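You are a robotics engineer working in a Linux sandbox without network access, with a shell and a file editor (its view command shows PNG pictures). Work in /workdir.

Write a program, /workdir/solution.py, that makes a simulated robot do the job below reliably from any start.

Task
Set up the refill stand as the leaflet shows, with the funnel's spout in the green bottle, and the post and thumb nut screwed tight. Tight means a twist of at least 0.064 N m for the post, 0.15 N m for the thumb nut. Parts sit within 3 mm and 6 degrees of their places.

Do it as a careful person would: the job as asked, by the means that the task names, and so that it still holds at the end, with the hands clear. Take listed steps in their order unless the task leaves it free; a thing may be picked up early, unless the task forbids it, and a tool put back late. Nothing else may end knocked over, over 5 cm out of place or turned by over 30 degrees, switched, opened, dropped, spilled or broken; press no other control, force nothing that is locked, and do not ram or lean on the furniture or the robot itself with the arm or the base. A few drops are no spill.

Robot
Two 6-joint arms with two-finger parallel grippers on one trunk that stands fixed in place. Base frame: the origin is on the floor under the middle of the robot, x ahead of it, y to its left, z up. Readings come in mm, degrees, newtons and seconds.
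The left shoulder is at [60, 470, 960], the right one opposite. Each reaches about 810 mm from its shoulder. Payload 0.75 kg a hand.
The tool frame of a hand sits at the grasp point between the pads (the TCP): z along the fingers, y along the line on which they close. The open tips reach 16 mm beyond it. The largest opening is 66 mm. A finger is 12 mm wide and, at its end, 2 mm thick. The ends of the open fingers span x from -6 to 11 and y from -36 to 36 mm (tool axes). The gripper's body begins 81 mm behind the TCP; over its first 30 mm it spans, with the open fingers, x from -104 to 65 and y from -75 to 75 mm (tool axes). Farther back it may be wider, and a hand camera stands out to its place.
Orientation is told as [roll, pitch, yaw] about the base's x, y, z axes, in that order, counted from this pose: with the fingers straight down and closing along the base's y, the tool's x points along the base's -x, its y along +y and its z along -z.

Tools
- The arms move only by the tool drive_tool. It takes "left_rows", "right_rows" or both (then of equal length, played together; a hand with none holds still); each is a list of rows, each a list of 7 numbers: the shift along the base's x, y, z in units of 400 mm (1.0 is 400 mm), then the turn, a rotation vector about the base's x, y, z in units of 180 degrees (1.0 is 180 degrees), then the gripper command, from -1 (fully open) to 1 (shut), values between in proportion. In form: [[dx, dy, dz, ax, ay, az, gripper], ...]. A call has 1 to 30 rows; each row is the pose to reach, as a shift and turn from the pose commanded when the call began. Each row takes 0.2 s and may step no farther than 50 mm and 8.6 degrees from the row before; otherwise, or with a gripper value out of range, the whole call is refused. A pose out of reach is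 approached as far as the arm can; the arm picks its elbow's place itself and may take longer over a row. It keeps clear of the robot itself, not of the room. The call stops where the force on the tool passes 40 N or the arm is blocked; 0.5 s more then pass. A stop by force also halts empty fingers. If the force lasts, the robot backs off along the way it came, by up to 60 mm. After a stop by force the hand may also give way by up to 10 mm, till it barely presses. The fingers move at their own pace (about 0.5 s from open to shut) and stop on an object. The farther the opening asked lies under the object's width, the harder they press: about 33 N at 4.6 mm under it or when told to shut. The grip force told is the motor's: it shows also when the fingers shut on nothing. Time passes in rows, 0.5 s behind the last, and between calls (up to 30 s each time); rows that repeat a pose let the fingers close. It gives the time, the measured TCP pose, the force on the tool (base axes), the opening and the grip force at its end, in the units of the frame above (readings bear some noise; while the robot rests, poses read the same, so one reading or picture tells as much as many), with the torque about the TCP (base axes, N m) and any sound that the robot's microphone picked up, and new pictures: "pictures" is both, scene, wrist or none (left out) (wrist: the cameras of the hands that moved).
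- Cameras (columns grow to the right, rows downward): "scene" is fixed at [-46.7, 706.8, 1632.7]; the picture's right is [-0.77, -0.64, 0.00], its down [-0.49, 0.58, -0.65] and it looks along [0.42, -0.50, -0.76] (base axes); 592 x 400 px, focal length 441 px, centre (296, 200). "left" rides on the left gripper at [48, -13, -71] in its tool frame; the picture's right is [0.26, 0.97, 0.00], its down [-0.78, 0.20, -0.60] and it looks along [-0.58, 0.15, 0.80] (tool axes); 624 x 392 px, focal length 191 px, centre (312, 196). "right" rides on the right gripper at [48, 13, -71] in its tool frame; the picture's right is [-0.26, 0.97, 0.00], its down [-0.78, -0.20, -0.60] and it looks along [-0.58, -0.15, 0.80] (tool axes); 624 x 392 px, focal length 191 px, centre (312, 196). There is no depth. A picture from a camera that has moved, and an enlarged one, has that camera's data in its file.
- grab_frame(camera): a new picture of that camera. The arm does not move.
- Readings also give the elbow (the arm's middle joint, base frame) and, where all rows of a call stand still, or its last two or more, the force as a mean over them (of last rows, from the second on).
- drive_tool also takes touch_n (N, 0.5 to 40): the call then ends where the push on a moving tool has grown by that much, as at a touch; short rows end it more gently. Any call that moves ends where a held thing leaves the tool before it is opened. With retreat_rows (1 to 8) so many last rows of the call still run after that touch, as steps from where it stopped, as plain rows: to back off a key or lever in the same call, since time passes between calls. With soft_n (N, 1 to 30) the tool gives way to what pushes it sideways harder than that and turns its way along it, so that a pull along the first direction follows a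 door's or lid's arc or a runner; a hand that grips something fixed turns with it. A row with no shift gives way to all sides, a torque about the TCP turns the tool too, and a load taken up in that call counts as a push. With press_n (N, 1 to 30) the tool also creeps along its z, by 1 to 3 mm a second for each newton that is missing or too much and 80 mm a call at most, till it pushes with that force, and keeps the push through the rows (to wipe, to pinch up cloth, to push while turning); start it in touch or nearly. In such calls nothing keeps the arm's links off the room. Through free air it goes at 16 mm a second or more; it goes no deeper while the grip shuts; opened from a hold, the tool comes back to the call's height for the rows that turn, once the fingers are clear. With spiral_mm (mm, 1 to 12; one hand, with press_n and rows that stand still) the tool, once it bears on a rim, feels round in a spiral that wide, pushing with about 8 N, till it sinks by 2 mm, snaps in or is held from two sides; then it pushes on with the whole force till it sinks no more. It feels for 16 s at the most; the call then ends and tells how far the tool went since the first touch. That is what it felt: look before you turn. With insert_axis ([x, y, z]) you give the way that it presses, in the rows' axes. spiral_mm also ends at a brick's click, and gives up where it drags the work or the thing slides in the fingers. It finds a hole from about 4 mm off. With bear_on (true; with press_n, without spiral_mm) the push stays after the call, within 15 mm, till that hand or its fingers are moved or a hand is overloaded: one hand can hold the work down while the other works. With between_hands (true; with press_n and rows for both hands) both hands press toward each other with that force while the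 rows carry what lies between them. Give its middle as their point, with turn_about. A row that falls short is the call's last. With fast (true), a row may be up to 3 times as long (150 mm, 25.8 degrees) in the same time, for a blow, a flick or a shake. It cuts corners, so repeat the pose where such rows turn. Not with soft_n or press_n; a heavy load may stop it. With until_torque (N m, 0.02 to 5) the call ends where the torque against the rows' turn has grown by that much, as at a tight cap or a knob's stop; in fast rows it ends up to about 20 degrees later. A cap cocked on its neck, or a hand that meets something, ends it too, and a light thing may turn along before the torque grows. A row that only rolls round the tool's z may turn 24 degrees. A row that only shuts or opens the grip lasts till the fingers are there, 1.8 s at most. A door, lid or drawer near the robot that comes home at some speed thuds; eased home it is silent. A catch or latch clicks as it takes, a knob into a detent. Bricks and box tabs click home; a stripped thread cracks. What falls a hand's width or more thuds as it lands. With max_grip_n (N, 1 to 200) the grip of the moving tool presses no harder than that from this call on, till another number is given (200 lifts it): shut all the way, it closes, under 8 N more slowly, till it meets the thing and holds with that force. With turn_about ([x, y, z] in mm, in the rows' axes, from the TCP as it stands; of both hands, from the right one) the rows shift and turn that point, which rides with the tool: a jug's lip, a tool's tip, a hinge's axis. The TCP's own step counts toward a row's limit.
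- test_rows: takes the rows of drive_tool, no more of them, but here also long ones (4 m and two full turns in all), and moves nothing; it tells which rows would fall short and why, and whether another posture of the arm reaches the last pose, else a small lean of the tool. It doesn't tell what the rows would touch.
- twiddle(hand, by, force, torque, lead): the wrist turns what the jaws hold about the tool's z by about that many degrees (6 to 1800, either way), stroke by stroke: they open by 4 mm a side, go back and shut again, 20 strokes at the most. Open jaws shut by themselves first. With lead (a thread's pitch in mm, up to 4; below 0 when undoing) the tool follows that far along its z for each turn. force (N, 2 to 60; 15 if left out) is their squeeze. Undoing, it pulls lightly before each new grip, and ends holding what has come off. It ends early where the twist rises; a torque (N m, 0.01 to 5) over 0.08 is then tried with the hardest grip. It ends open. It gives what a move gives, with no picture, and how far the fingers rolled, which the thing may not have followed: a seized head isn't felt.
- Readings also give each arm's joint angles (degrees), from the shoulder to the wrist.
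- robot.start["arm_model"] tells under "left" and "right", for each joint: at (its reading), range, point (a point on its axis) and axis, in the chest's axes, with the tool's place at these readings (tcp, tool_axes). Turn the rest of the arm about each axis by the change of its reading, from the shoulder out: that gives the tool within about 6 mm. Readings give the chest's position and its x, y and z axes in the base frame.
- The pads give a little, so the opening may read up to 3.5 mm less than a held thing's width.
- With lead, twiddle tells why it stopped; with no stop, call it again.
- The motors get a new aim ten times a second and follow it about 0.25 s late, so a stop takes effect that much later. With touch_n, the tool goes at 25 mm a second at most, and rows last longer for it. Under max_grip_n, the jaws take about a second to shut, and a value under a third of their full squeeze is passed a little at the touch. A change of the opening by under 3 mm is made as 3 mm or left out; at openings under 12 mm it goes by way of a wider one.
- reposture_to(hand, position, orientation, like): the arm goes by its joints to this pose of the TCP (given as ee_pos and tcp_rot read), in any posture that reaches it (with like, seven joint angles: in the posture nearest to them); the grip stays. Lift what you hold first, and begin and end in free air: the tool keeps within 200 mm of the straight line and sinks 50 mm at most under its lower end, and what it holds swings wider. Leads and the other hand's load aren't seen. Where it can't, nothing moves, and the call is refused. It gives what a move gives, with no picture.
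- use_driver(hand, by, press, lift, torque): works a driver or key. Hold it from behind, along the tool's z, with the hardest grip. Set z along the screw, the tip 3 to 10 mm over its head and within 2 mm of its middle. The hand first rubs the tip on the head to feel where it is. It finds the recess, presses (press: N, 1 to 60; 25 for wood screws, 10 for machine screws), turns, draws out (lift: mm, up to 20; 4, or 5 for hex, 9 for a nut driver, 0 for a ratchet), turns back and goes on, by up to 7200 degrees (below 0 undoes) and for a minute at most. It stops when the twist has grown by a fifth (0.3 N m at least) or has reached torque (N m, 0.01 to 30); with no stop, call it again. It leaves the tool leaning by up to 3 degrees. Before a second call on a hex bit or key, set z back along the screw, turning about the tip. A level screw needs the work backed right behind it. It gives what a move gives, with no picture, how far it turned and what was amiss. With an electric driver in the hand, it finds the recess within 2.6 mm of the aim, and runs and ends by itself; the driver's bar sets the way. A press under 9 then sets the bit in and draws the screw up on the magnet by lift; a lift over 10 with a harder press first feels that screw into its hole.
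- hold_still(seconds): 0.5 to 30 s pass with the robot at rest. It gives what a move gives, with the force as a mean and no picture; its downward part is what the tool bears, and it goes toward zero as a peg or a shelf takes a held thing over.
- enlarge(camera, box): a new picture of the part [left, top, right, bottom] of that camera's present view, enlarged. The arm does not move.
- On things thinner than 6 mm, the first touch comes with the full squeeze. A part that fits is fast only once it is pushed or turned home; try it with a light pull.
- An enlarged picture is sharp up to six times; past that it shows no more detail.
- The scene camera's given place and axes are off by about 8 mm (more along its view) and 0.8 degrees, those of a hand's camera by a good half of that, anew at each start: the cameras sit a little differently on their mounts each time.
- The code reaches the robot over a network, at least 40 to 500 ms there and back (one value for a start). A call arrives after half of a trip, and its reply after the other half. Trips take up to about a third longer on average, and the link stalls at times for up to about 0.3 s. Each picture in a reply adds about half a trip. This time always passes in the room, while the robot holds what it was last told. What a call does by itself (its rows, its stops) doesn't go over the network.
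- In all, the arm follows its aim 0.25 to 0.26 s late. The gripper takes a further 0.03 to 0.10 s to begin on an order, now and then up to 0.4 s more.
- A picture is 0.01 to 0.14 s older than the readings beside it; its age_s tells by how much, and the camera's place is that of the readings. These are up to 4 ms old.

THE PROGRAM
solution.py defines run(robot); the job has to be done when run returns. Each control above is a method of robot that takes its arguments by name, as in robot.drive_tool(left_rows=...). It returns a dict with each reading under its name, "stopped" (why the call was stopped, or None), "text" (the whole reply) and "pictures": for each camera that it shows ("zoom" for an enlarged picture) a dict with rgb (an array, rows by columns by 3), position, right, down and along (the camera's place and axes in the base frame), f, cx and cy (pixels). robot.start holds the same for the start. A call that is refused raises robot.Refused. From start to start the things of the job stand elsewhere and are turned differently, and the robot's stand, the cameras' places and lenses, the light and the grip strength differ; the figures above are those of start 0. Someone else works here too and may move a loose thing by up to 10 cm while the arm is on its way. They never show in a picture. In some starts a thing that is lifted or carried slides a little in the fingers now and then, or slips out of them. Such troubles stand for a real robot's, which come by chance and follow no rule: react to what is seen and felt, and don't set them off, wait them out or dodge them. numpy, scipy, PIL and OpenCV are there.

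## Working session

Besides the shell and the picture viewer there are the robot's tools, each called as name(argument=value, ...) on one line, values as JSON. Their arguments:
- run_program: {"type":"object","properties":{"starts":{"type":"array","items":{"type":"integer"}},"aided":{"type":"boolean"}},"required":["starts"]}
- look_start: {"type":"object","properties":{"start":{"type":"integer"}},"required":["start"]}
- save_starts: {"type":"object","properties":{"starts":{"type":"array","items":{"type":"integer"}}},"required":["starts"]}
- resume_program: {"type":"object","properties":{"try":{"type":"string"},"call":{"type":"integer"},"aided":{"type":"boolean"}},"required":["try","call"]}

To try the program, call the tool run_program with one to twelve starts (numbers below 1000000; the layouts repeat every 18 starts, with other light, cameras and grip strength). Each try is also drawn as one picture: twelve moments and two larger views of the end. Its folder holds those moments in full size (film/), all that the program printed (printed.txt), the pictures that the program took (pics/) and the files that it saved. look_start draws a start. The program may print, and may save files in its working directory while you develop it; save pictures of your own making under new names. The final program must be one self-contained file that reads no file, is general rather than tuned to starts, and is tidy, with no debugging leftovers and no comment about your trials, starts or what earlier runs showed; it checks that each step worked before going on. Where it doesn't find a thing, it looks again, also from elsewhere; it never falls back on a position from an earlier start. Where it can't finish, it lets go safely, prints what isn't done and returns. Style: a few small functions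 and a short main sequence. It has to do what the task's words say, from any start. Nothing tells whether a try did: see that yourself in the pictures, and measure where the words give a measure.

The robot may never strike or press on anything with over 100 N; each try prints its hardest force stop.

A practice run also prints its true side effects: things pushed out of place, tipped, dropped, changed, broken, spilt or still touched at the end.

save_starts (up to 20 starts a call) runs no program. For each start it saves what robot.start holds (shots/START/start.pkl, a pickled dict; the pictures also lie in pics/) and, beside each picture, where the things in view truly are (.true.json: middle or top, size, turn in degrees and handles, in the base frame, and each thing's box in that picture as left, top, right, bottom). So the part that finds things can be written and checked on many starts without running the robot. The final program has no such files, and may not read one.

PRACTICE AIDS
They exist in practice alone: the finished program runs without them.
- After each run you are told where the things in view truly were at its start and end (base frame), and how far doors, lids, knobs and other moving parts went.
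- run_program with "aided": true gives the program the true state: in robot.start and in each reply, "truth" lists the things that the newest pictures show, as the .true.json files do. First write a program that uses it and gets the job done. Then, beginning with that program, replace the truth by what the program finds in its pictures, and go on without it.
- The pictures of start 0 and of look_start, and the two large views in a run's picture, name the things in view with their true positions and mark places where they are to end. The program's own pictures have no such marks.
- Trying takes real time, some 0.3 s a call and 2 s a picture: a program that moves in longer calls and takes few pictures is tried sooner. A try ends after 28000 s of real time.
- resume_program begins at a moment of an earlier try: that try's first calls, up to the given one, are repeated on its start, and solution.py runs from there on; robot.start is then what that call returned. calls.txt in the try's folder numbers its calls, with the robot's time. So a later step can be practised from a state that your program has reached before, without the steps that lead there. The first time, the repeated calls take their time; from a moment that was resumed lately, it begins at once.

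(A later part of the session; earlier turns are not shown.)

View /workdir/v/a.png

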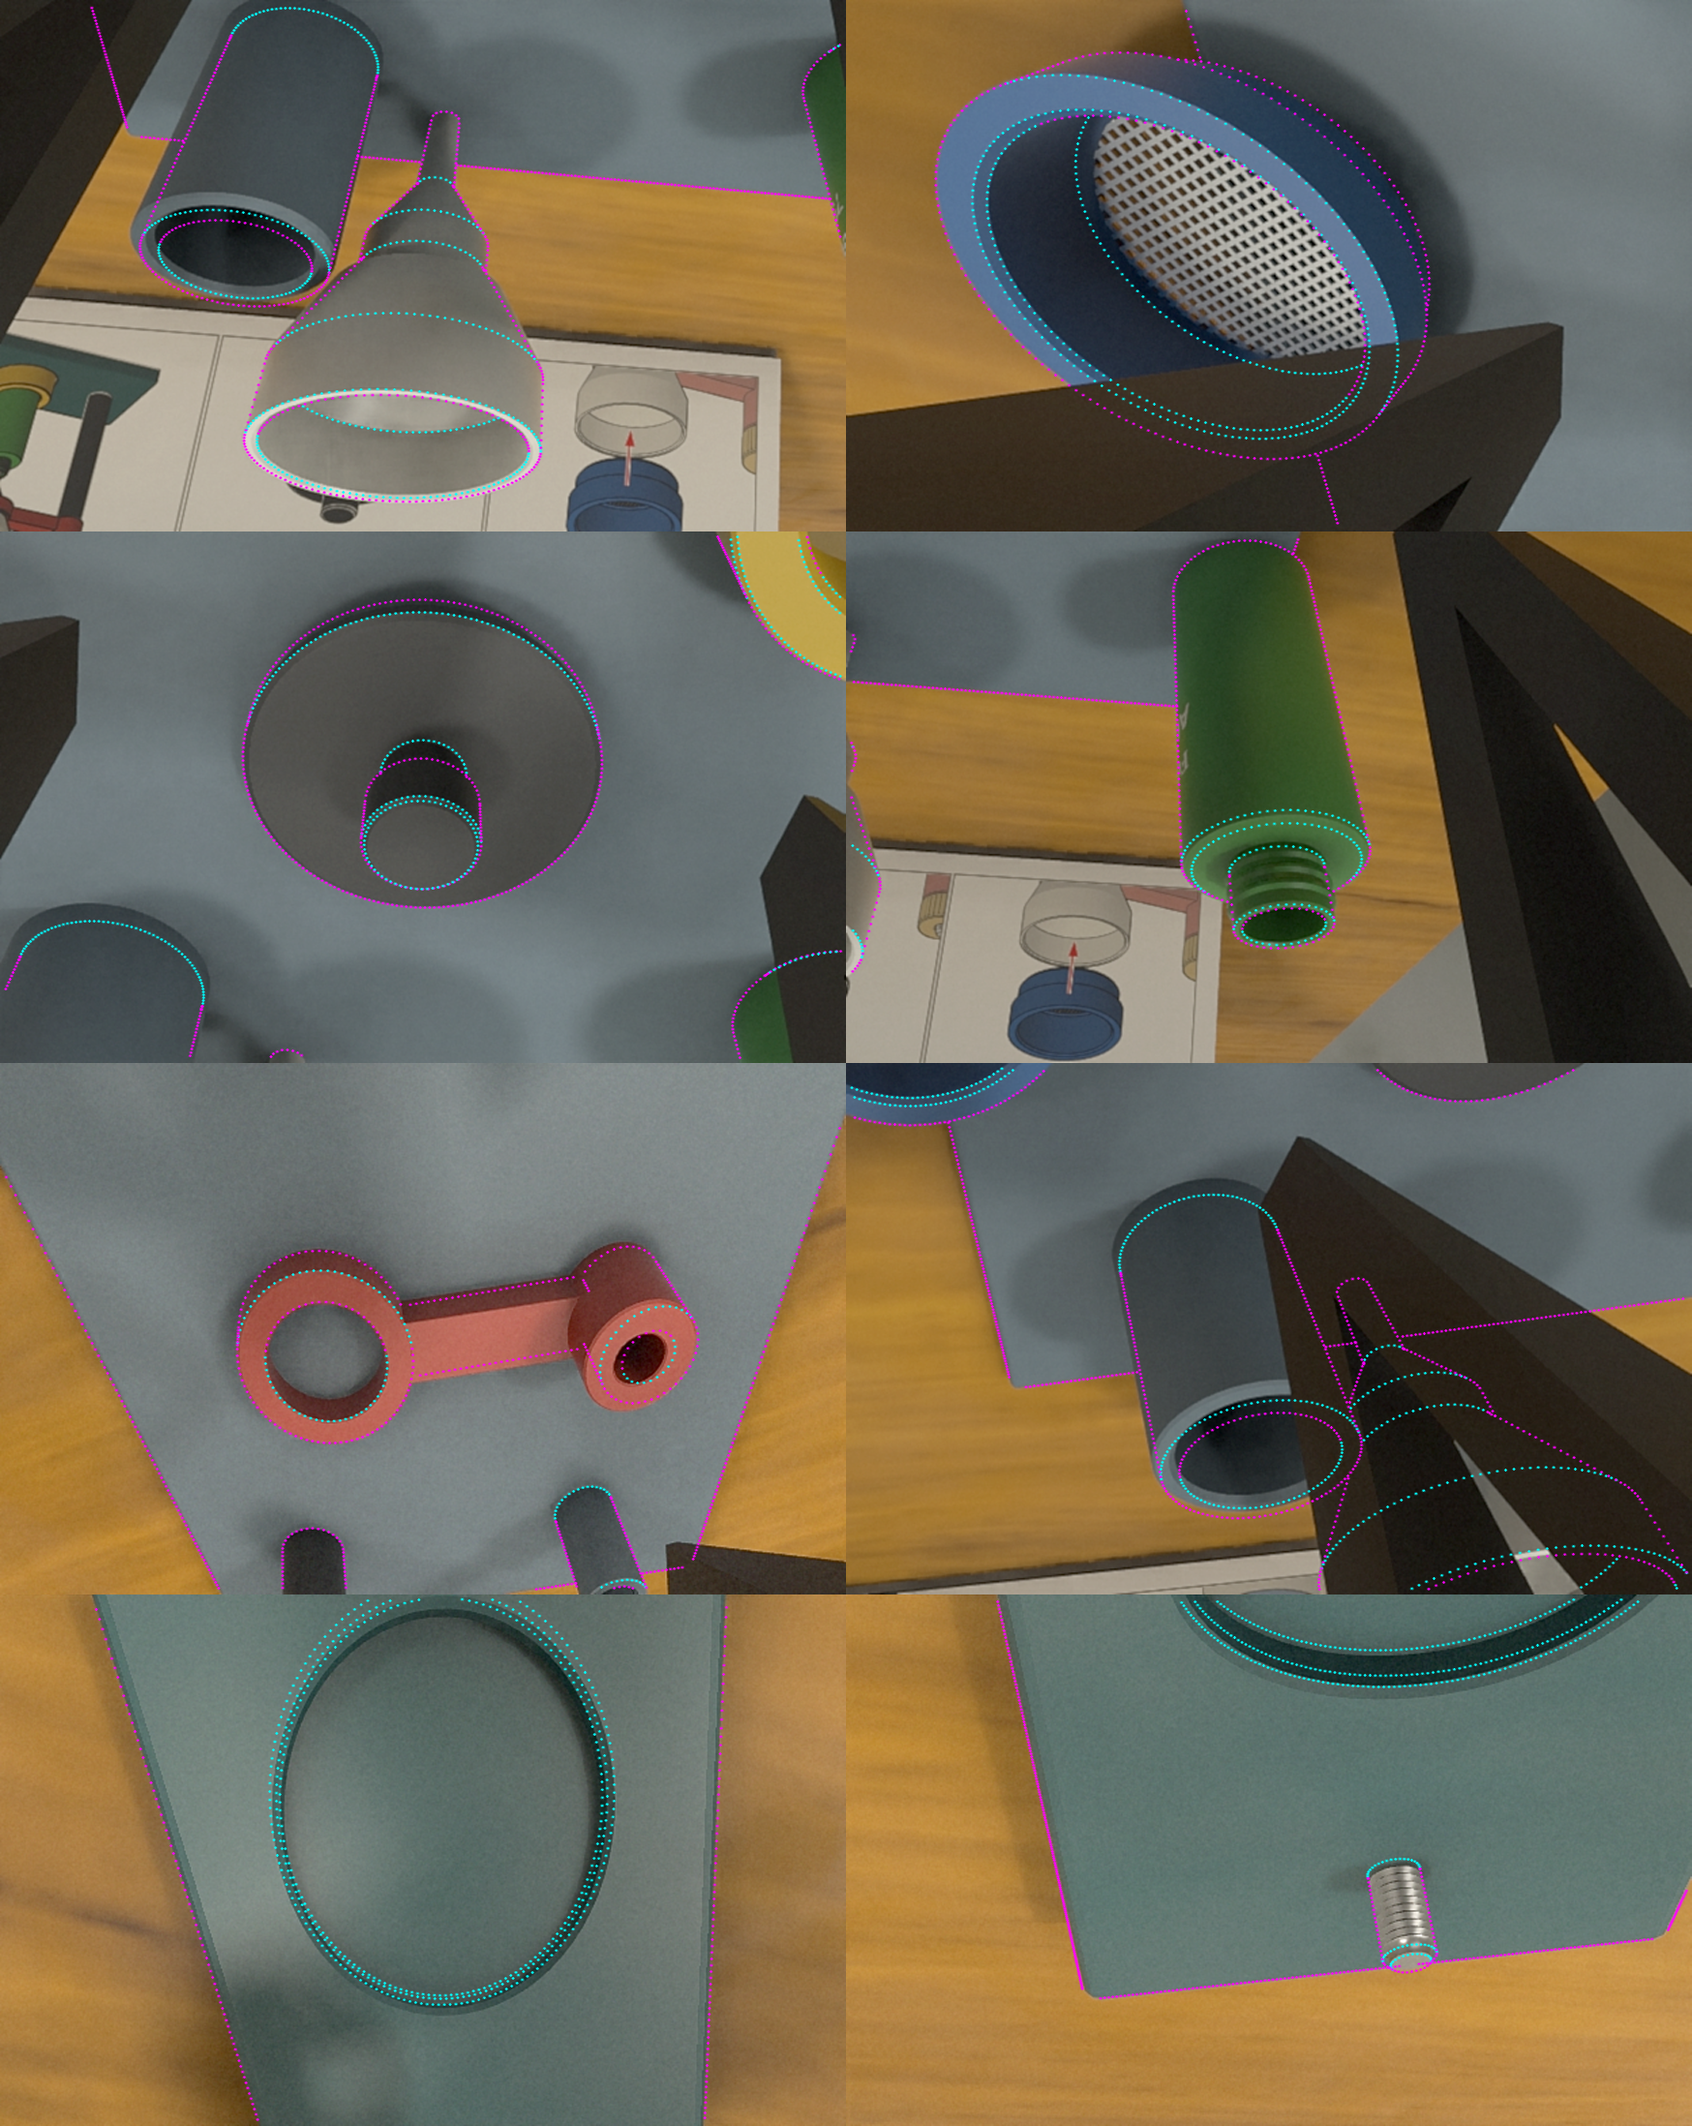

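```bash
cd /workdir && ls && cat kin.py && cat shapes.py
```

```text
base.py
cal0.pkl
cal12.pkl
cal7.pkl
dev.py
exp.py
geo_cams.pkl
geo_fit.pkl
kin.py
mounts.pkl
pics
runs
shapes.py
shots
solution.py
start0
t1.py
t2.py
t3.py
t4.py
t5.py
t6.py
t7.py
t8.py
tools
v
vis.py
import numpy as np
from scipy.spatial.transform import Rotation as Rot

UP = np.array([0., 0., 1.])
DOWN = np.diag([-1., 1., -1.])
SHOULDER = {'left': np.array([60., 470., 960.]), 'right': np.array([60., -470., 960.])}
MIRROR = {'left': np.array([-1, 1, 1, -1, 1, -1]), 'right': np.ones(6)}
UPPER, BEND, FORE, HAND = 305.85, 11.23, 300., 199.8
Q_MIN = np.array([-175, -104, 2, -175, -105, -175.])
Q_MAX = np.array([175, 70, 178, 175, 126, 175.])

def turn(vector):
    return Rot.from_rotvec(vector, degrees=True).as_matrix()

def rz(a):
    c, s = np.cos(np.radians(a)), np.sin(np.radians(a))
    return np.array([[c, -s, 0], [s, c, 0], [0, 0, 1]])

def ry(a):
    c, s = np.cos(np.radians(a)), np.sin(np.radians(a))
    return np.array([[c, 0, s], [0, 1, 0], [-s, 0, c]])

def pose(p=(0, 0, 0), R=np.eye(3)):
    T = np.eye(4)
    T[:3, :3], T[:3, 3] = R, p
    return T

def inv(T):
    return pose(-T[:3, :3].T @ T[:3, 3], T[:3, :3].T)

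def apply(T, points):
    return np.asarray(points) @ T[:3, :3].T + T[:3, 3]

def nudge(T, d):
    return pose(T[:3, 3] + d[:3], turn(d[3:]) @ T[:3, :3])

def between(A, B):
    return np.r_[B[:3, 3] - A[:3, 3], Rot.from_matrix(B[:3, :3] @ A[:3, :3].T).as_rotvec(degrees=True)]

def aim(azimuth, tilt, roll=0):
    return rz(azimuth) @ ry(180 - tilt) @ rz(roll)

def links(side, q):
    base = rz(q[0])
    elbow = SHOULDER[side] + base @ ry(q[1] + BEND)[:, 2] * UPPER
    fore = base @ ry(q[1] + q[2])
    wrist = elbow + fore[:, 2] * FORE
    R = fore @ rz(q[3]) @ ry(q[4]) @ rz(q[5])
    return elbow, wrist, pose(wrist + R[:, 2] * HAND, R)

def forward(side, q):
    return links(side, q)[2]

def inverse(side, T, near=None):
    w = T[:3, 3] - T[:3, 2] * HAND - SHOULDER[side]
    reach = np.linalg.norm(w)
    c = (reach ** 2 - UPPER ** 2 - FORE ** 2) / (2 * UPPER * FORE)
    if abs(c) > 1:
        return None
    bend = np.arccos(c)
    lean = np.arctan2(np.hypot(w[0], w[1]), w[2]) - np.arctan2(FORE * np.sin(bend), UPPER + FORE * c)
    q0, q1, q2 = np.degrees([np.arctan2(w[1], w[0]), lean, bend]) + [0, -BEND, BEND]
    M = (rz(q0) @ ry(q1 + q2)).T @ T[:3, :3]
    wrist = np.degrees([np.arctan2(M[1, 2], M[0, 2]), np.arccos(np.clip(M[2, 2], -1, 1)), np.arctan2(M[2, 1], -M[2, 0])])
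    if near is not None:
        flipped = (wrist * [1, -1, 1] + [360, 180, 360]) % 360 - 180
        if abs(flipped[0] - near[3]) < abs(wrist[0] - near[3]):
            wrist = flipped
    return np.r_[q0, q1, q2, wrist]
TABLE, BOARD = 750., 756.

def lathe(*profile, x=0., y=0.):
    return 'lathe', np.array([x, y, 0.]), np.array(profile, float)

def box(x0, x1, y0, y1, z0, z1, bevel=0.5):
    return 'box', np.array([[x0, y0, z0], [x1, y1, z1]], float), bevel

STUD, RECESS = -50., 30.
SHAPES = {
    'foot': [box(-85, 85, -50, 50, 0, 15, 1.5),
             lathe((6, 15), (4, 15), (4, 29), (3, 30), (0, 30), x=STUD),
             lathe((40, 15), (31, 15), (30, 14), (30, 10), (0, 10), x=RECESS)],
    'post': [lathe((0, 0), (6, 0), (6, 144.5), (5, 145.5), (4, 145.5), (4, 165), (3, 166), (0, 166))],
    'sleeve': [lathe((6.5, 0), (11, 0), (11, 118), (7.5, 118), (6.5, 117), (6.5, 0))],
    'cup': [lathe((19.7, 0), (28, 0), (29, 1), (29, 23.3), (28.3, 24), (21, 24), (19.7, 22.7), (19.7, 0))],
    'bottle': [lathe((0, 0), (17, 0), (19, 2), (19, 79), (17, 80.5), (9.5, 81), (9.5, 92), (7.9, 92), (7.9, 70), (0, 70))],
    'arm': [lathe((6.5, 0), (12, 0), (12, 30), (6.5, 30), (6.5, 0)),
            lathe((16, 0), (23, 0), (23, 10), (16, 10), (16, 0), x=80),
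            box(10, 58, -7, 7, 0, 10)],
    'nut': [lathe((4.2, 0), (14, 0), (14, 13.7), (13.7, 14), (4.5, 14), (4.2, 13.6), (4.2, 0))],
    'funnel': [lathe((0, 0), (3.8, 0), (4.7, 22), (14.7, 38), (14.7, 46), (29, 70), (29, 84), (26.6, 84), (26.6, 70.5), (13, 48), (0, 30))],
    'strainer': [lathe((0, 0), (26, 0), (26, 9.5), (29, 9.5), (29, 21), (25, 21), (24, 20), (24, 2), (0, 2))],
    'lid': [lathe((0, 0), (23.5, 0), (23.5, 6), (29, 6), (29, 10), (7, 10), (7, 17), (9, 18), (9, 27.5), (8.5, 28), (0, 28))],
    'post board': [box(-95, 95, -105, 105, 0, 6, 2.4), lathe((12, 6), (10.4, 6), (10.4, 51), (7.4, 51), (7.4, 6), x=-45, y=65)],
    'funnel board': [box(-105, 105, -105, 105, 0, 6, 2.4), lathe((20, 6), (18.5, 6), (18.5, 62), (15, 62), (15, 6), x=55, y=65)],
}

FINGER_EDGES = np.array([[(-5.02, -0.07, 16), (-26.37, 5.85, -45)], [(-5.02, -0.07, 16), (5.02, 0, 16.1)],
                         [(4.75, 2.03, 16), (10.83, 15.11, -14)]])
FINGER_HULLS = [np.array([(-5, 0, 16), (5, 0, 16), (5, 2, 16), (-27, 5.8, -46), (12, 17, -18), (14, 5, -46), (-20, 5, -70), (14, 5, -62)]),
                np.array([(12, 16, -16), (14, 30, -24), (15, 38, -32), (15, 39, -42), (15, 30, -62), (14, 5, -62), (-20, 5, -70), (-20, 35, -38)])]
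```

```bash
cd /workdir && cat vis.py && cat base.py && cat dev.py
```

```text
import cv2
from scipy.optimize import least_squares

def lathe_edges(profile, eye, step):
    run = np.diff(profile, axis=0)
    length = np.linalg.norm(run, axis=1)
    normal = run[:, ::-1] * [1, -1] / length[:, None]
    away, bearing = np.hypot(eye[0], eye[1]) + 1e-6, np.arctan2(eye[1], eye[0])
    out = []
    for k, (r, z) in enumerate(profile):
        if r == 0:
            continue
        a = np.linspace(0, 2 * np.pi, max(10, int(2 * np.pi * r / step)), endpoint=False)
        sides = normal[max(k - 1, 0):k + 1]
        facing = (np.outer(away * np.cos(a - bearing) - r, sides[:, 0]) + (eye[2] - z) * sides[:, 1]) > 0
        outline = facing[:, 0] != facing[:, -1]
        keep = outline | (facing.all(1) & (sides[0] @ sides[-1] < 0.9))
        c, s, bulge = np.cos(a[keep]), np.sin(a[keep]), sides.mean(0) * 0.2
        o = np.ones_like(c)
        out.append(np.c_[r * c, r * s, z * o, -s, c, 0 * o, bulge[0] * c, bulge[0] * s, bulge[1] * o, outline[keep], k * o])
    for k, (nr, nz) in enumerate(normal):
        c = (nr * profile[k, 0] + nz * (profile[k, 1] - eye[2])) / (nr * away) if nr > 0.05 else 2
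        if abs(c) < 1:
            n = int(length[k] / step) + 1
            r, z = (profile[k] + np.outer((np.arange(n) + 0.5) / n, run[k])).T
            for a in bearing + np.arccos(c) * np.array([-1, 1]):
                radial = np.array([np.cos(a), np.sin(a), 0])
                rest = np.r_[(radial * run[k, 0] + UP * run[k, 1]) / length[k], (radial * nr + UP * nz) * 0.2, 1, k + 0.5]
                out.append(np.c_[np.outer(r, radial) + np.outer(z, UP), np.tile(rest, (n, 1))])
    return np.vstack(out)

def box_edges(corners, bevel, eye, step):
    out = []
    for along in range(3):
        i, j = (along + 1) % 3, (along + 2) % 3
        lo, hi = corners[:, along] + [bevel + 1, -bevel - 1]
        n = int((hi - lo) / step) + 1
        for a in (0, 1):
            for b in (0, 1):
                p, sign = np.zeros(3), np.zeros(3)
                sign[i], sign[j] = 2 * a - 1, 2 * b - 1
                p[i], p[j] = corners[a, i], corners[b, j]
                p -= sign * bevel
                sight = (eye - p) * sign
                if (sight[i] > 0) == (sight[j] > 0):
                    continue
                bulge = np.zeros(3)
                bulge[i], bulge[j] = abs(sight[j]), abs(sight[i])
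                bulge *= sign / np.linalg.norm(bulge)
                points = np.tile(p + bulge * bevel, (n, 1))
                points[:, along] = lo + (hi - lo) * (np.arange(n) + 0.5) / n
                out.append(np.c_[points, np.tile(np.r_[np.eye(3)[along], sign * 0.8, 1, 10 * along + 2 * a + b], (n, 1))])
    return np.vstack(out)

def edges(name, eye, step):
    out = []
    for k, (kind, a, b) in enumerate(SHAPES[name]):
        e = lathe_edges(b, eye - a, step) if kind == 'lathe' else box_edges(a, b, eye, step)
        if kind == 'lathe':
            e[:, :3] += a
        e[:, 10] += 100 * k
        out.append(e)
    return np.vstack(out)

def first_hit(name, eye, rays):
    """How far along each ray, in ray lengths, the part is first met."""
    best = np.full(len(rays), np.inf)
    rays = np.where(np.abs(rays) < 1e-9, 1e-9, rays)
    for kind, a, b in SHAPES[name]:
        if kind == 'box':
            top = a - [[0, 0, 0], [0, 0, 5]] if name == 'foot' else a
            t = (top[:, None] + np.array([[[1]], [[-1]]]) * b * 0.4 - eye) / rays
            enter, leave = t.min(0).max(1), t.max(0).min(1)
            best = np.minimum(best, np.where((enter < leave) & (enter > 0), enter, np.inf))
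            continue
        o = eye - a
        flat, cross = (rays[:, :2] ** 2).sum(1), rays[:, :2] @ o[:2]
        near = np.nonzero(o[:2] @ o[:2] - cross ** 2 / flat < b[:, 0].max() ** 2)[0]
        flat, cross, dz = flat[near, None], cross[near, None], rays[near, 2:]
        r0, z0 = b[:-1].T
        dr, rise = np.diff(b, axis=0).T
        rise = np.where(rise == 0, 0.01, rise)
        slope = dr / rise
        at = r0 + slope * (o[2] - z0)
        A, B, C = flat - (slope * dz) ** 2, cross - at * slope * dz, o[:2] @ o[:2] - at ** 2
        root = B * B - A * C
        t = (-B + np.sqrt(np.abs(root)) * np.array([-1, 1])[:, None, None]) / A
        s = (o[2] + t * dz - z0) / rise
        t[(root < 0) | (s < 0) | (s > 1) | (t < 0)] = np.inf
        best[near] = np.minimum(best[near], t.min((0, 2), initial=np.inf))
    return best

class Picture:
    def __init__(self, shot):
        self.rgb = shot['rgb']
        self.soft = cv2.GaussianBlur(np.sqrt(self.rgb.astype(np.float32) + 6) * 16, (0, 0), 0.7)
        self.f, self.centre = shot['f'], np.array([shot['cx'], shot['cy']]) - 0.5
        self.size = np.array(self.rgb.shape[1::-1])
        U, _, V = np.linalg.svd(np.column_stack([shot['right'], shot['down'], shot['along']]))
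        self.told = pose(shot['position'], U @ V)
        self.free = np.ones(self.rgb.shape[:2], np.uint8)

    def pixels(self, local):
        return self.centre + self.f * local[..., :2] / np.maximum(local[..., 2:], 1e-3)

    def shows(self, uv, margin=3):
        inside = ((uv > margin) & (uv < self.size - 1 - margin)).all(-1)
        at = np.clip(uv, 0, self.size - 1).round().astype(int)
        return inside & (self.free[at[..., 1], at[..., 0]] > 0)

def sample(image, uv):
    uv = uv.astype(np.float32)
    return cv2.remap(image, uv[..., 0], uv[..., 1], cv2.INTER_LINEAR, borderMode=cv2.BORDER_REPLICATE)

def visible_edges(pic, camera, name, world, spacing=4):
    """Points of a part's edges that the picture shows (part frame), their normals in it, and their kind."""
    T = world[name]
    eye = apply(inv(T), camera[:3, 3])
    e = edges(name, eye, max(0.6, spacing * np.linalg.norm(eye - [0, 0, 20]) / pic.f))
    local = inv(camera) @ T
    p = apply(local, e[:, :3])
    e = e[(p[:, 2] > 15) & pic.shows(pic.pixels(p))]
    for other, To in world.items():
        if len(e):
            o = apply(inv(To), camera[:3, 3])
            rays = apply(inv(To) @ T, e[:, :3] + e[:, 6:9]) - o
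            e = e[first_hit(other, o, rays) > 1 - 0.5 / np.linalg.norm(rays, axis=1)]
    d = pic.pixels(apply(local, e[:, :3] + 0.1 * e[:, 3:6])) - pic.pixels(apply(local, e[:, :3]))
    d /= np.linalg.norm(d, axis=1, keepdims=True) + 1e-9
    return e, d[:, ::-1] * [1, -1]

def edge_strength(pic, uv, normal, reach):
    """Colour contrast across each edge point at whole-pixel offsets up to reach."""
    line = uv[:, None] + normal[:, None] * np.arange(-reach - 1, reach + 2)[:, None]
    along = normal[:, None, ::-1] * [1.5, -1.5]
    colour = sum(sample(pic.soft, line + k * along) for k in (-1, 0, 1)) / 3
    step = colour[:, 2:] - colour[:, :-2]
    grey = step.mean(2, keepdims=True)
    return np.sqrt(grey[..., 0] ** 2 + 2 * ((step - grey) ** 2).sum(2)) * pic.shows(line[:, 1:-1], 1)

def edge_peaks(strength):
    a, b, c = strength[:, :-2], strength[:, 1:-1], strength[:, 2:]
    peak = (b > a) & (b >= c) & (a > 0) & (c > 0)
    offset = np.arange(b.shape[1]) - b.shape[1] // 2 + 0.5 * (a - c) / np.minimum(a - 2 * b + c, -1e-6) * peak
    return offset, peak * np.clip((b - 4) / 16, 0, 1) * (0.6 + 0.4 * np.minimum(b / 60, 1))

class Body:
    """A part or a camera: its pose and how far that may be off."""
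    def __init__(self, T, mm=(5, 5, 5), deg=(3, 3, 3)):
        self.T, self.prior = T.copy(), T.copy()
        self.info = np.diag(1 / np.r_[np.ones(3) * mm, np.ones(3) * deg] ** 2)
        self.score = self.seen = 0

def match(views, parts, names, reach):
    world = {n: b.T for n, b in parts.items()}
    found = []
    for pic, camera in views:
        for name in names:
            e, normal = visible_edges(pic, camera.T, name, world)
            if len(e) > 3:
                local = apply(inv(camera.T) @ world[name], e[:, :3])
                uv, scale = pic.pixels(local), pic.f / np.median(local[:, 2])
                offset, weight = edge_peaks(edge_strength(pic, uv, normal, int(min(reach * scale, 60)) + 4))
                found.append((pic, camera, name, e, normal, (uv * normal).sum(1)[:, None] + offset, weight, scale))
    return found

def solve(found, parts, widths):
    bodies = list({id(b): b for f in found for b in (f[1], parts[f[2]])}.values())
    slot = {id(b): np.arange(6) + 6 * k for k, b in enumerate(bodies)}
    H = np.zeros((6 * len(bodies),) * 2)
    for width in widths:
        H, g = H * 0, np.zeros(len(H))
        for b in bodies:
            k = slot[id(b)]
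            H[np.ix_(k, k)], g[k], b.score, b.seen = b.info, -b.info @ between(b.prior, b.T), 0, 0
        for pic, camera, name, e, normal, place, weight, scale in found:
            part = parts[name]
            P = apply(part.T, e[:, :3])
            local = apply(inv(camera.T), P)
            miss = place - (pic.pixels(local) * normal).sum(1)[:, None]
            sigma = np.hypot(width * scale, 0.7)
            w = weight * np.exp(-0.5 * (miss / sigma) ** 2)
            total = w.sum(1)
            residual = (w * miss).sum(1) / (total + 1e-9)
            trust = total / (total + 0.15) * np.where(e[:, 9] > 0, 1, 0.5)
            z = local[:, 2:]
            d = pic.f / z * np.c_[normal, -(normal * local[:, :2]).sum(1) / z[:, 0]] @ camera.T[:3, :3].T
            J = np.c_[d, np.radians(np.cross(P - part.T[:3, 3], d)), -d, -np.radians(np.cross(P - camera.T[:3, 3], d))]
            W = trust / (0.5 ** 2 + (0.5 * width * scale) ** 2) / max(1, len(e) / 60)
            k = np.r_[slot[id(part)], slot[id(camera)]]
            H[np.ix_(k, k)] += J.T @ (J * W[:, None])
            g[k] += J.T @ (W * residual)
            outline = e[:, 9] > 0
            for b in part, camera:
                b.score += (total / (total + 0.15))[outline].sum()
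                b.seen += outline.sum()
        change = np.linalg.solve(H, g) if bodies else 0
        for b in bodies:
            b.T = nudge(b.T, change[slot[id(b)]] * 1.3)
    cov = np.linalg.inv(H)
    for b in bodies:
        b.score, b.cov = b.score / max(b.seen, 1), cov[np.ix_(slot[id(b)], slot[id(b)])]

def fit(views, parts, names=None, reach=4.):
    """Moves cameras and parts till the parts' edges lie on the pictures' edges; reach is the first error in mm."""
    while True:
        found = match(views, parts, names or list(parts), 2.5 * reach)
        last = reach < 0.6
        solve(found, parts, [0.2] * 4 if last else np.geomspace(reach, reach / 3, 5))
        if last:
            return found
        reach /= 3

def mask_fingers(pic, mount, gap):
    """Blanks what the hand's own fingers hide; mount is the camera's pose in the tool frame."""
    for side in (-1, 1):
        for hull in FINGER_HULLS:
            uv = pic.pixels(apply(inv(mount), (hull + [0, gap / 2, 0]) * [1, side, 1]))
            cv2.fillConvexPoly(pic.free, cv2.convexHull(np.clip(uv, -2e4, 2e4).round().astype(np.int32)), 0)
    pic.free = cv2.erode(pic.free, np.ones((3, 3), np.uint8), iterations=2 + int(pic.f / 300))

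def find_mount(shots, nominal):
    """The camera's true pose in the tool frame, from the fingers' outlines; shots are (picture, opening)."""
    line = np.repeat([0, 1, 2], (30, 8, 20))
    t = np.r_[np.linspace(.06, .94, 30), np.linspace(.2, .8, 8), np.linspace(.08, .92, 20)][:, None]
    run = (FINGER_EDGES[:, 1] - FINGER_EDGES[:, 0])[line]
    outward = np.array([(-.3, -1, 0), (0, -.5, 1), (1, 1, 0)])[line]
    both = lambda v: np.vstack([v * [1, -1, 1], v])

    def outline(pic, gap, M):
        P = both(FINGER_EDGES[line, 0] + run * t + [0, gap / 2, 0])
        uv, ahead, out = (pic.pixels(apply(inv(M), P + d)) for d in (0, both(run) / 100, both(outward)))
        normal = (ahead - uv)[:, ::-1] * [1, -1]
        normal *= (np.sign((normal * (out - uv)).sum(1)) / np.linalg.norm(normal, axis=1))[:, None]
        return P, uv, normal

    pic, gap = shots[0]
    P, _, normal = outline(pic, gap, nominal)
    shifts = np.mgrid[-12:12.1:1, -12:12.1:1, -12:12.1:1].reshape(3, -1).T
    uv = pic.pixels(apply(inv(nominal), P - shifts[:, None]))
    grey = pic.soft.mean(2)
    contrast = sample(grey, uv + 2 * normal) - sample(grey, uv - 2 * normal)
    d = np.r_[shifts[np.clip(contrast, -25, 25).sum(1).argmax()], 0, 0, 0]
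    for width in (1., .6, .4, .3, .2, .2):
        seen = []
        for pic, gap in shots:
            P, uv, normal = outline(pic, gap, nudge(nominal, d))
            offset, w = edge_peaks(edge_strength(pic, uv, normal, 20))
            w = w * np.exp(-0.5 * (offset / np.hypot(width * pic.f / 90, 0.7)) ** 2)
            ok = w.sum(1) > 0.2
            seen.append((pic, P[ok], normal[ok], ((uv * normal).sum(1) + (w * offset).sum(1) / (w.sum(1) + 1e-9))[ok]))
        d = least_squares(lambda v: np.concatenate([v / [3, 3, 3, .3, .3, .3]] + [
            (pic.pixels(apply(inv(nudge(nominal, v)), P)) * n).sum(1) - at for pic, P, n, at in seen]), d, loss='soft_l1').x
    return nudge(nominal, d), sum(len(s[1]) for s in seen) / len(shots) / 116
import time, pickle
def read_pose(r, side):
    return pose(r[side+'_ee_pos'], Rot.from_euler('xyz', r[side+'_tcp_rot'], degrees=True).as_matrix() @ DOWN)
LOG=[]
class Arm:
    def __init__(s,robot,side):
        s.robot=robot;s.side=side;s.g=-1;s.take(robot.start)
        s.C=s.T.copy()
    def take(s,r):
        s.r=r;s.T=read_pose(r,s.side);s.qr=np.delete(np.array(r[s.side+'_joint angles']),2)*MIRROR[s.side]
        s.q=inverse(s.side,s.T,s.qr)
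        s.F=np.array(r[s.side+'_force']);s.M=np.array(r[s.side+'_moment']);s.gap=r[s.side+'_finger_gap']
    def play(s,Ts,g=None,**kw):
        if g is not None: s.g=g
        for i in range(0,len(Ts),30):
            rows=[list(between(s.C,T)/[400,400,400,180,180,180])+[s.g] for T in Ts[i:i+30]]
            r=s.robot.drive_tool(**{s.side+'_rows':rows},**kw);s.take(r);s.C=Ts[i:i+30][-1]
            if r['stopped']: print('STOP',r['stopped']);break
        return r
    def line(s,T,mm=40,deg=8,hold=0,**kw):
        d=between(s.C,T);n=max(1,int(np.ceil(max(np.linalg.norm(d[:3])/mm,np.linalg.norm(d[3:])/deg))))
        return s.play([nudge(s.C,d*(i+1)/n) for i in range(n)]+[T]*hold,**kw)
    def step(s,d,w=(0,0,0),**kw): return s.line(nudge(s.C,np.r_[d,w]),**kw)
    def joint(s,T,hold=1,**kw):
        q0=inverse(s.side,s.C,s.qr);q1=inverse(s.side,T)
        n=1
        while True:
            Ts=[forward(s.side,q0+(q1-q0)*i/n) for i in range(n+1)]
            D=np.array([between(a,b) for a,b in zip(Ts,Ts[1:])])
            if np.linalg.norm(D[:,:3],axis=1).max()<45 and np.linalg.norm(D[:,3:],axis=1).max()<8 and np.abs(q1-q0).max()/n<10: break
            n+=1
        return s.play(Ts[1:]+[T]*hold,**kw)
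    def show(s,tag=''):
        print(tag,s.side,'t',s.r['time'],'p',s.T[:3,3],'err',between(s.C,s.T).round(1),'q',s.qr,'F',s.F,'M',s.M,'gap',s.gap)
    def snap(s,tag,zooms=(),cam=None):
        cam=cam or s.side
        r=s.robot.grab_frame(camera=cam);pic=r['pictures'][cam];pics=[pic]
        H,W=pic['rgb'].shape[:2]
        for p,h in zooms:
            d=np.array(p)-pic['position'];z=d@pic['along']
            if z<10: continue
            u=pic['cx']+pic['f']*(d@pic['right'])/z;v=pic['cy']+pic['f']*(d@pic['down'])/z
            if not(0<u<W and 0<v<H): continue
            hh=max(33,pic['f']*h/z)
            b=[max(0,u-hh*W/H),max(0,v-hh),min(W,u+hh*W/H),min(H,v+hh)]
            pics.append(s.robot.enlarge(camera=cam,box=[int(x) for x in b])['pictures']['zoom'])
        LOG.append(dict(tag=tag,cam=cam,side=s.side,pics=pics,truth=r.get('truth'),r={k:v for k,v in s.r.items() if k not in('pictures','text','truth')},C=s.C.copy()))
        return r
def dump(): pickle.dump(LOG,open('log.pkl','wb'))
import pickle,sys,json,glob,time
for _m in ('kin','shapes','vis'): exec(open(f'/workdir/{_m}.py').read())
np.set_printoptions(precision=2,suppress=True,linewidth=170)
SH={'stand foot':'foot','spacer sleeve':'sleeve','ring arm':'arm','bottle cup':'cup','refill bottle':'bottle','funnel lid':'lid','thumb nut':'nut','post board':'post board','funnel board':'funnel board','funnel':'funnel','post':'post','strainer':'strainer'}
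def truth_pose(t):
    R=rz(t['yaw']);off=np.array([44 if t['name']=='ring arm' else 0,0,t['size'][2]/2])
    p=np.array(t['centre'])-R@off
    if not t['tilt']: p[2]=t['foot_top_z'][0]
    return pose(p,R)
def draw(pic,cam,parts,sc=2,names=None):
    im=cv2.resize(pic.rgb,None,fx=sc,fy=sc,interpolation=cv2.INTER_CUBIC)
    world={n:b.T for n,b in parts.items()}
    for n in names or parts:
        e,_=visible_edges(pic,cam.T,n,world)
        for uv,o in zip(pic.pixels(apply(inv(cam.T)@world[n],e[:,:3])),e[:,9]):
            cv2.circle(im,tuple(((uv+.5)*sc*16-8).round().astype(int).tolist()),12,(255,0,255) if o else (0,255,255),-1,cv2.LINE_AA,4)
    return im
def save(path,ims,cols=2):
    h=max(i.shape[0] for i in ims);w=max(i.shape[1] for i in ims)
    M=np.zeros((h*((len(ims)+cols-1)//cols),w*cols,3),np.uint8)
    for k,i in enumerate(ims): M[k//cols*h:k//cols*h+i.shape[0],k%cols*w:k%cols*w+i.shape[1]]=i
    cv2.imwrite(path,M[...,::-1])
def loadpic(f):
    d=json.load(open(f[:-4]+'.json'));d['rgb']=cv2.imread(f)[...,::-1].copy();return Picture(d)
def read_pose(r, side):
    return pose(r[side+'_ee_pos'], Rot.from_euler('xyz', r[side+'_tcp_rot'], degrees=True).as_matrix() @ DOWN)
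def nominal(s,side):
    st=pickle.load(open(f'/workdir/shots/{s}/start.pkl','rb'))
    return inv(read_pose(st,side))@Picture(st['pictures'][side]).told
def mounts(s):
    L=pickle.load(open(f'/workdir/runs/006_start{s}/log.pkl','rb'));out={}
    for side in('right','left'):
        F=[l for l in L if l['tag']=='fingers' and l['side']==side]
        out[side]=find_mount([(Picture(p),l['r'][side+'_finger_gap']) for l in F[:2] for p in l['pics']],nominal(s,side))[0]
    return out
```

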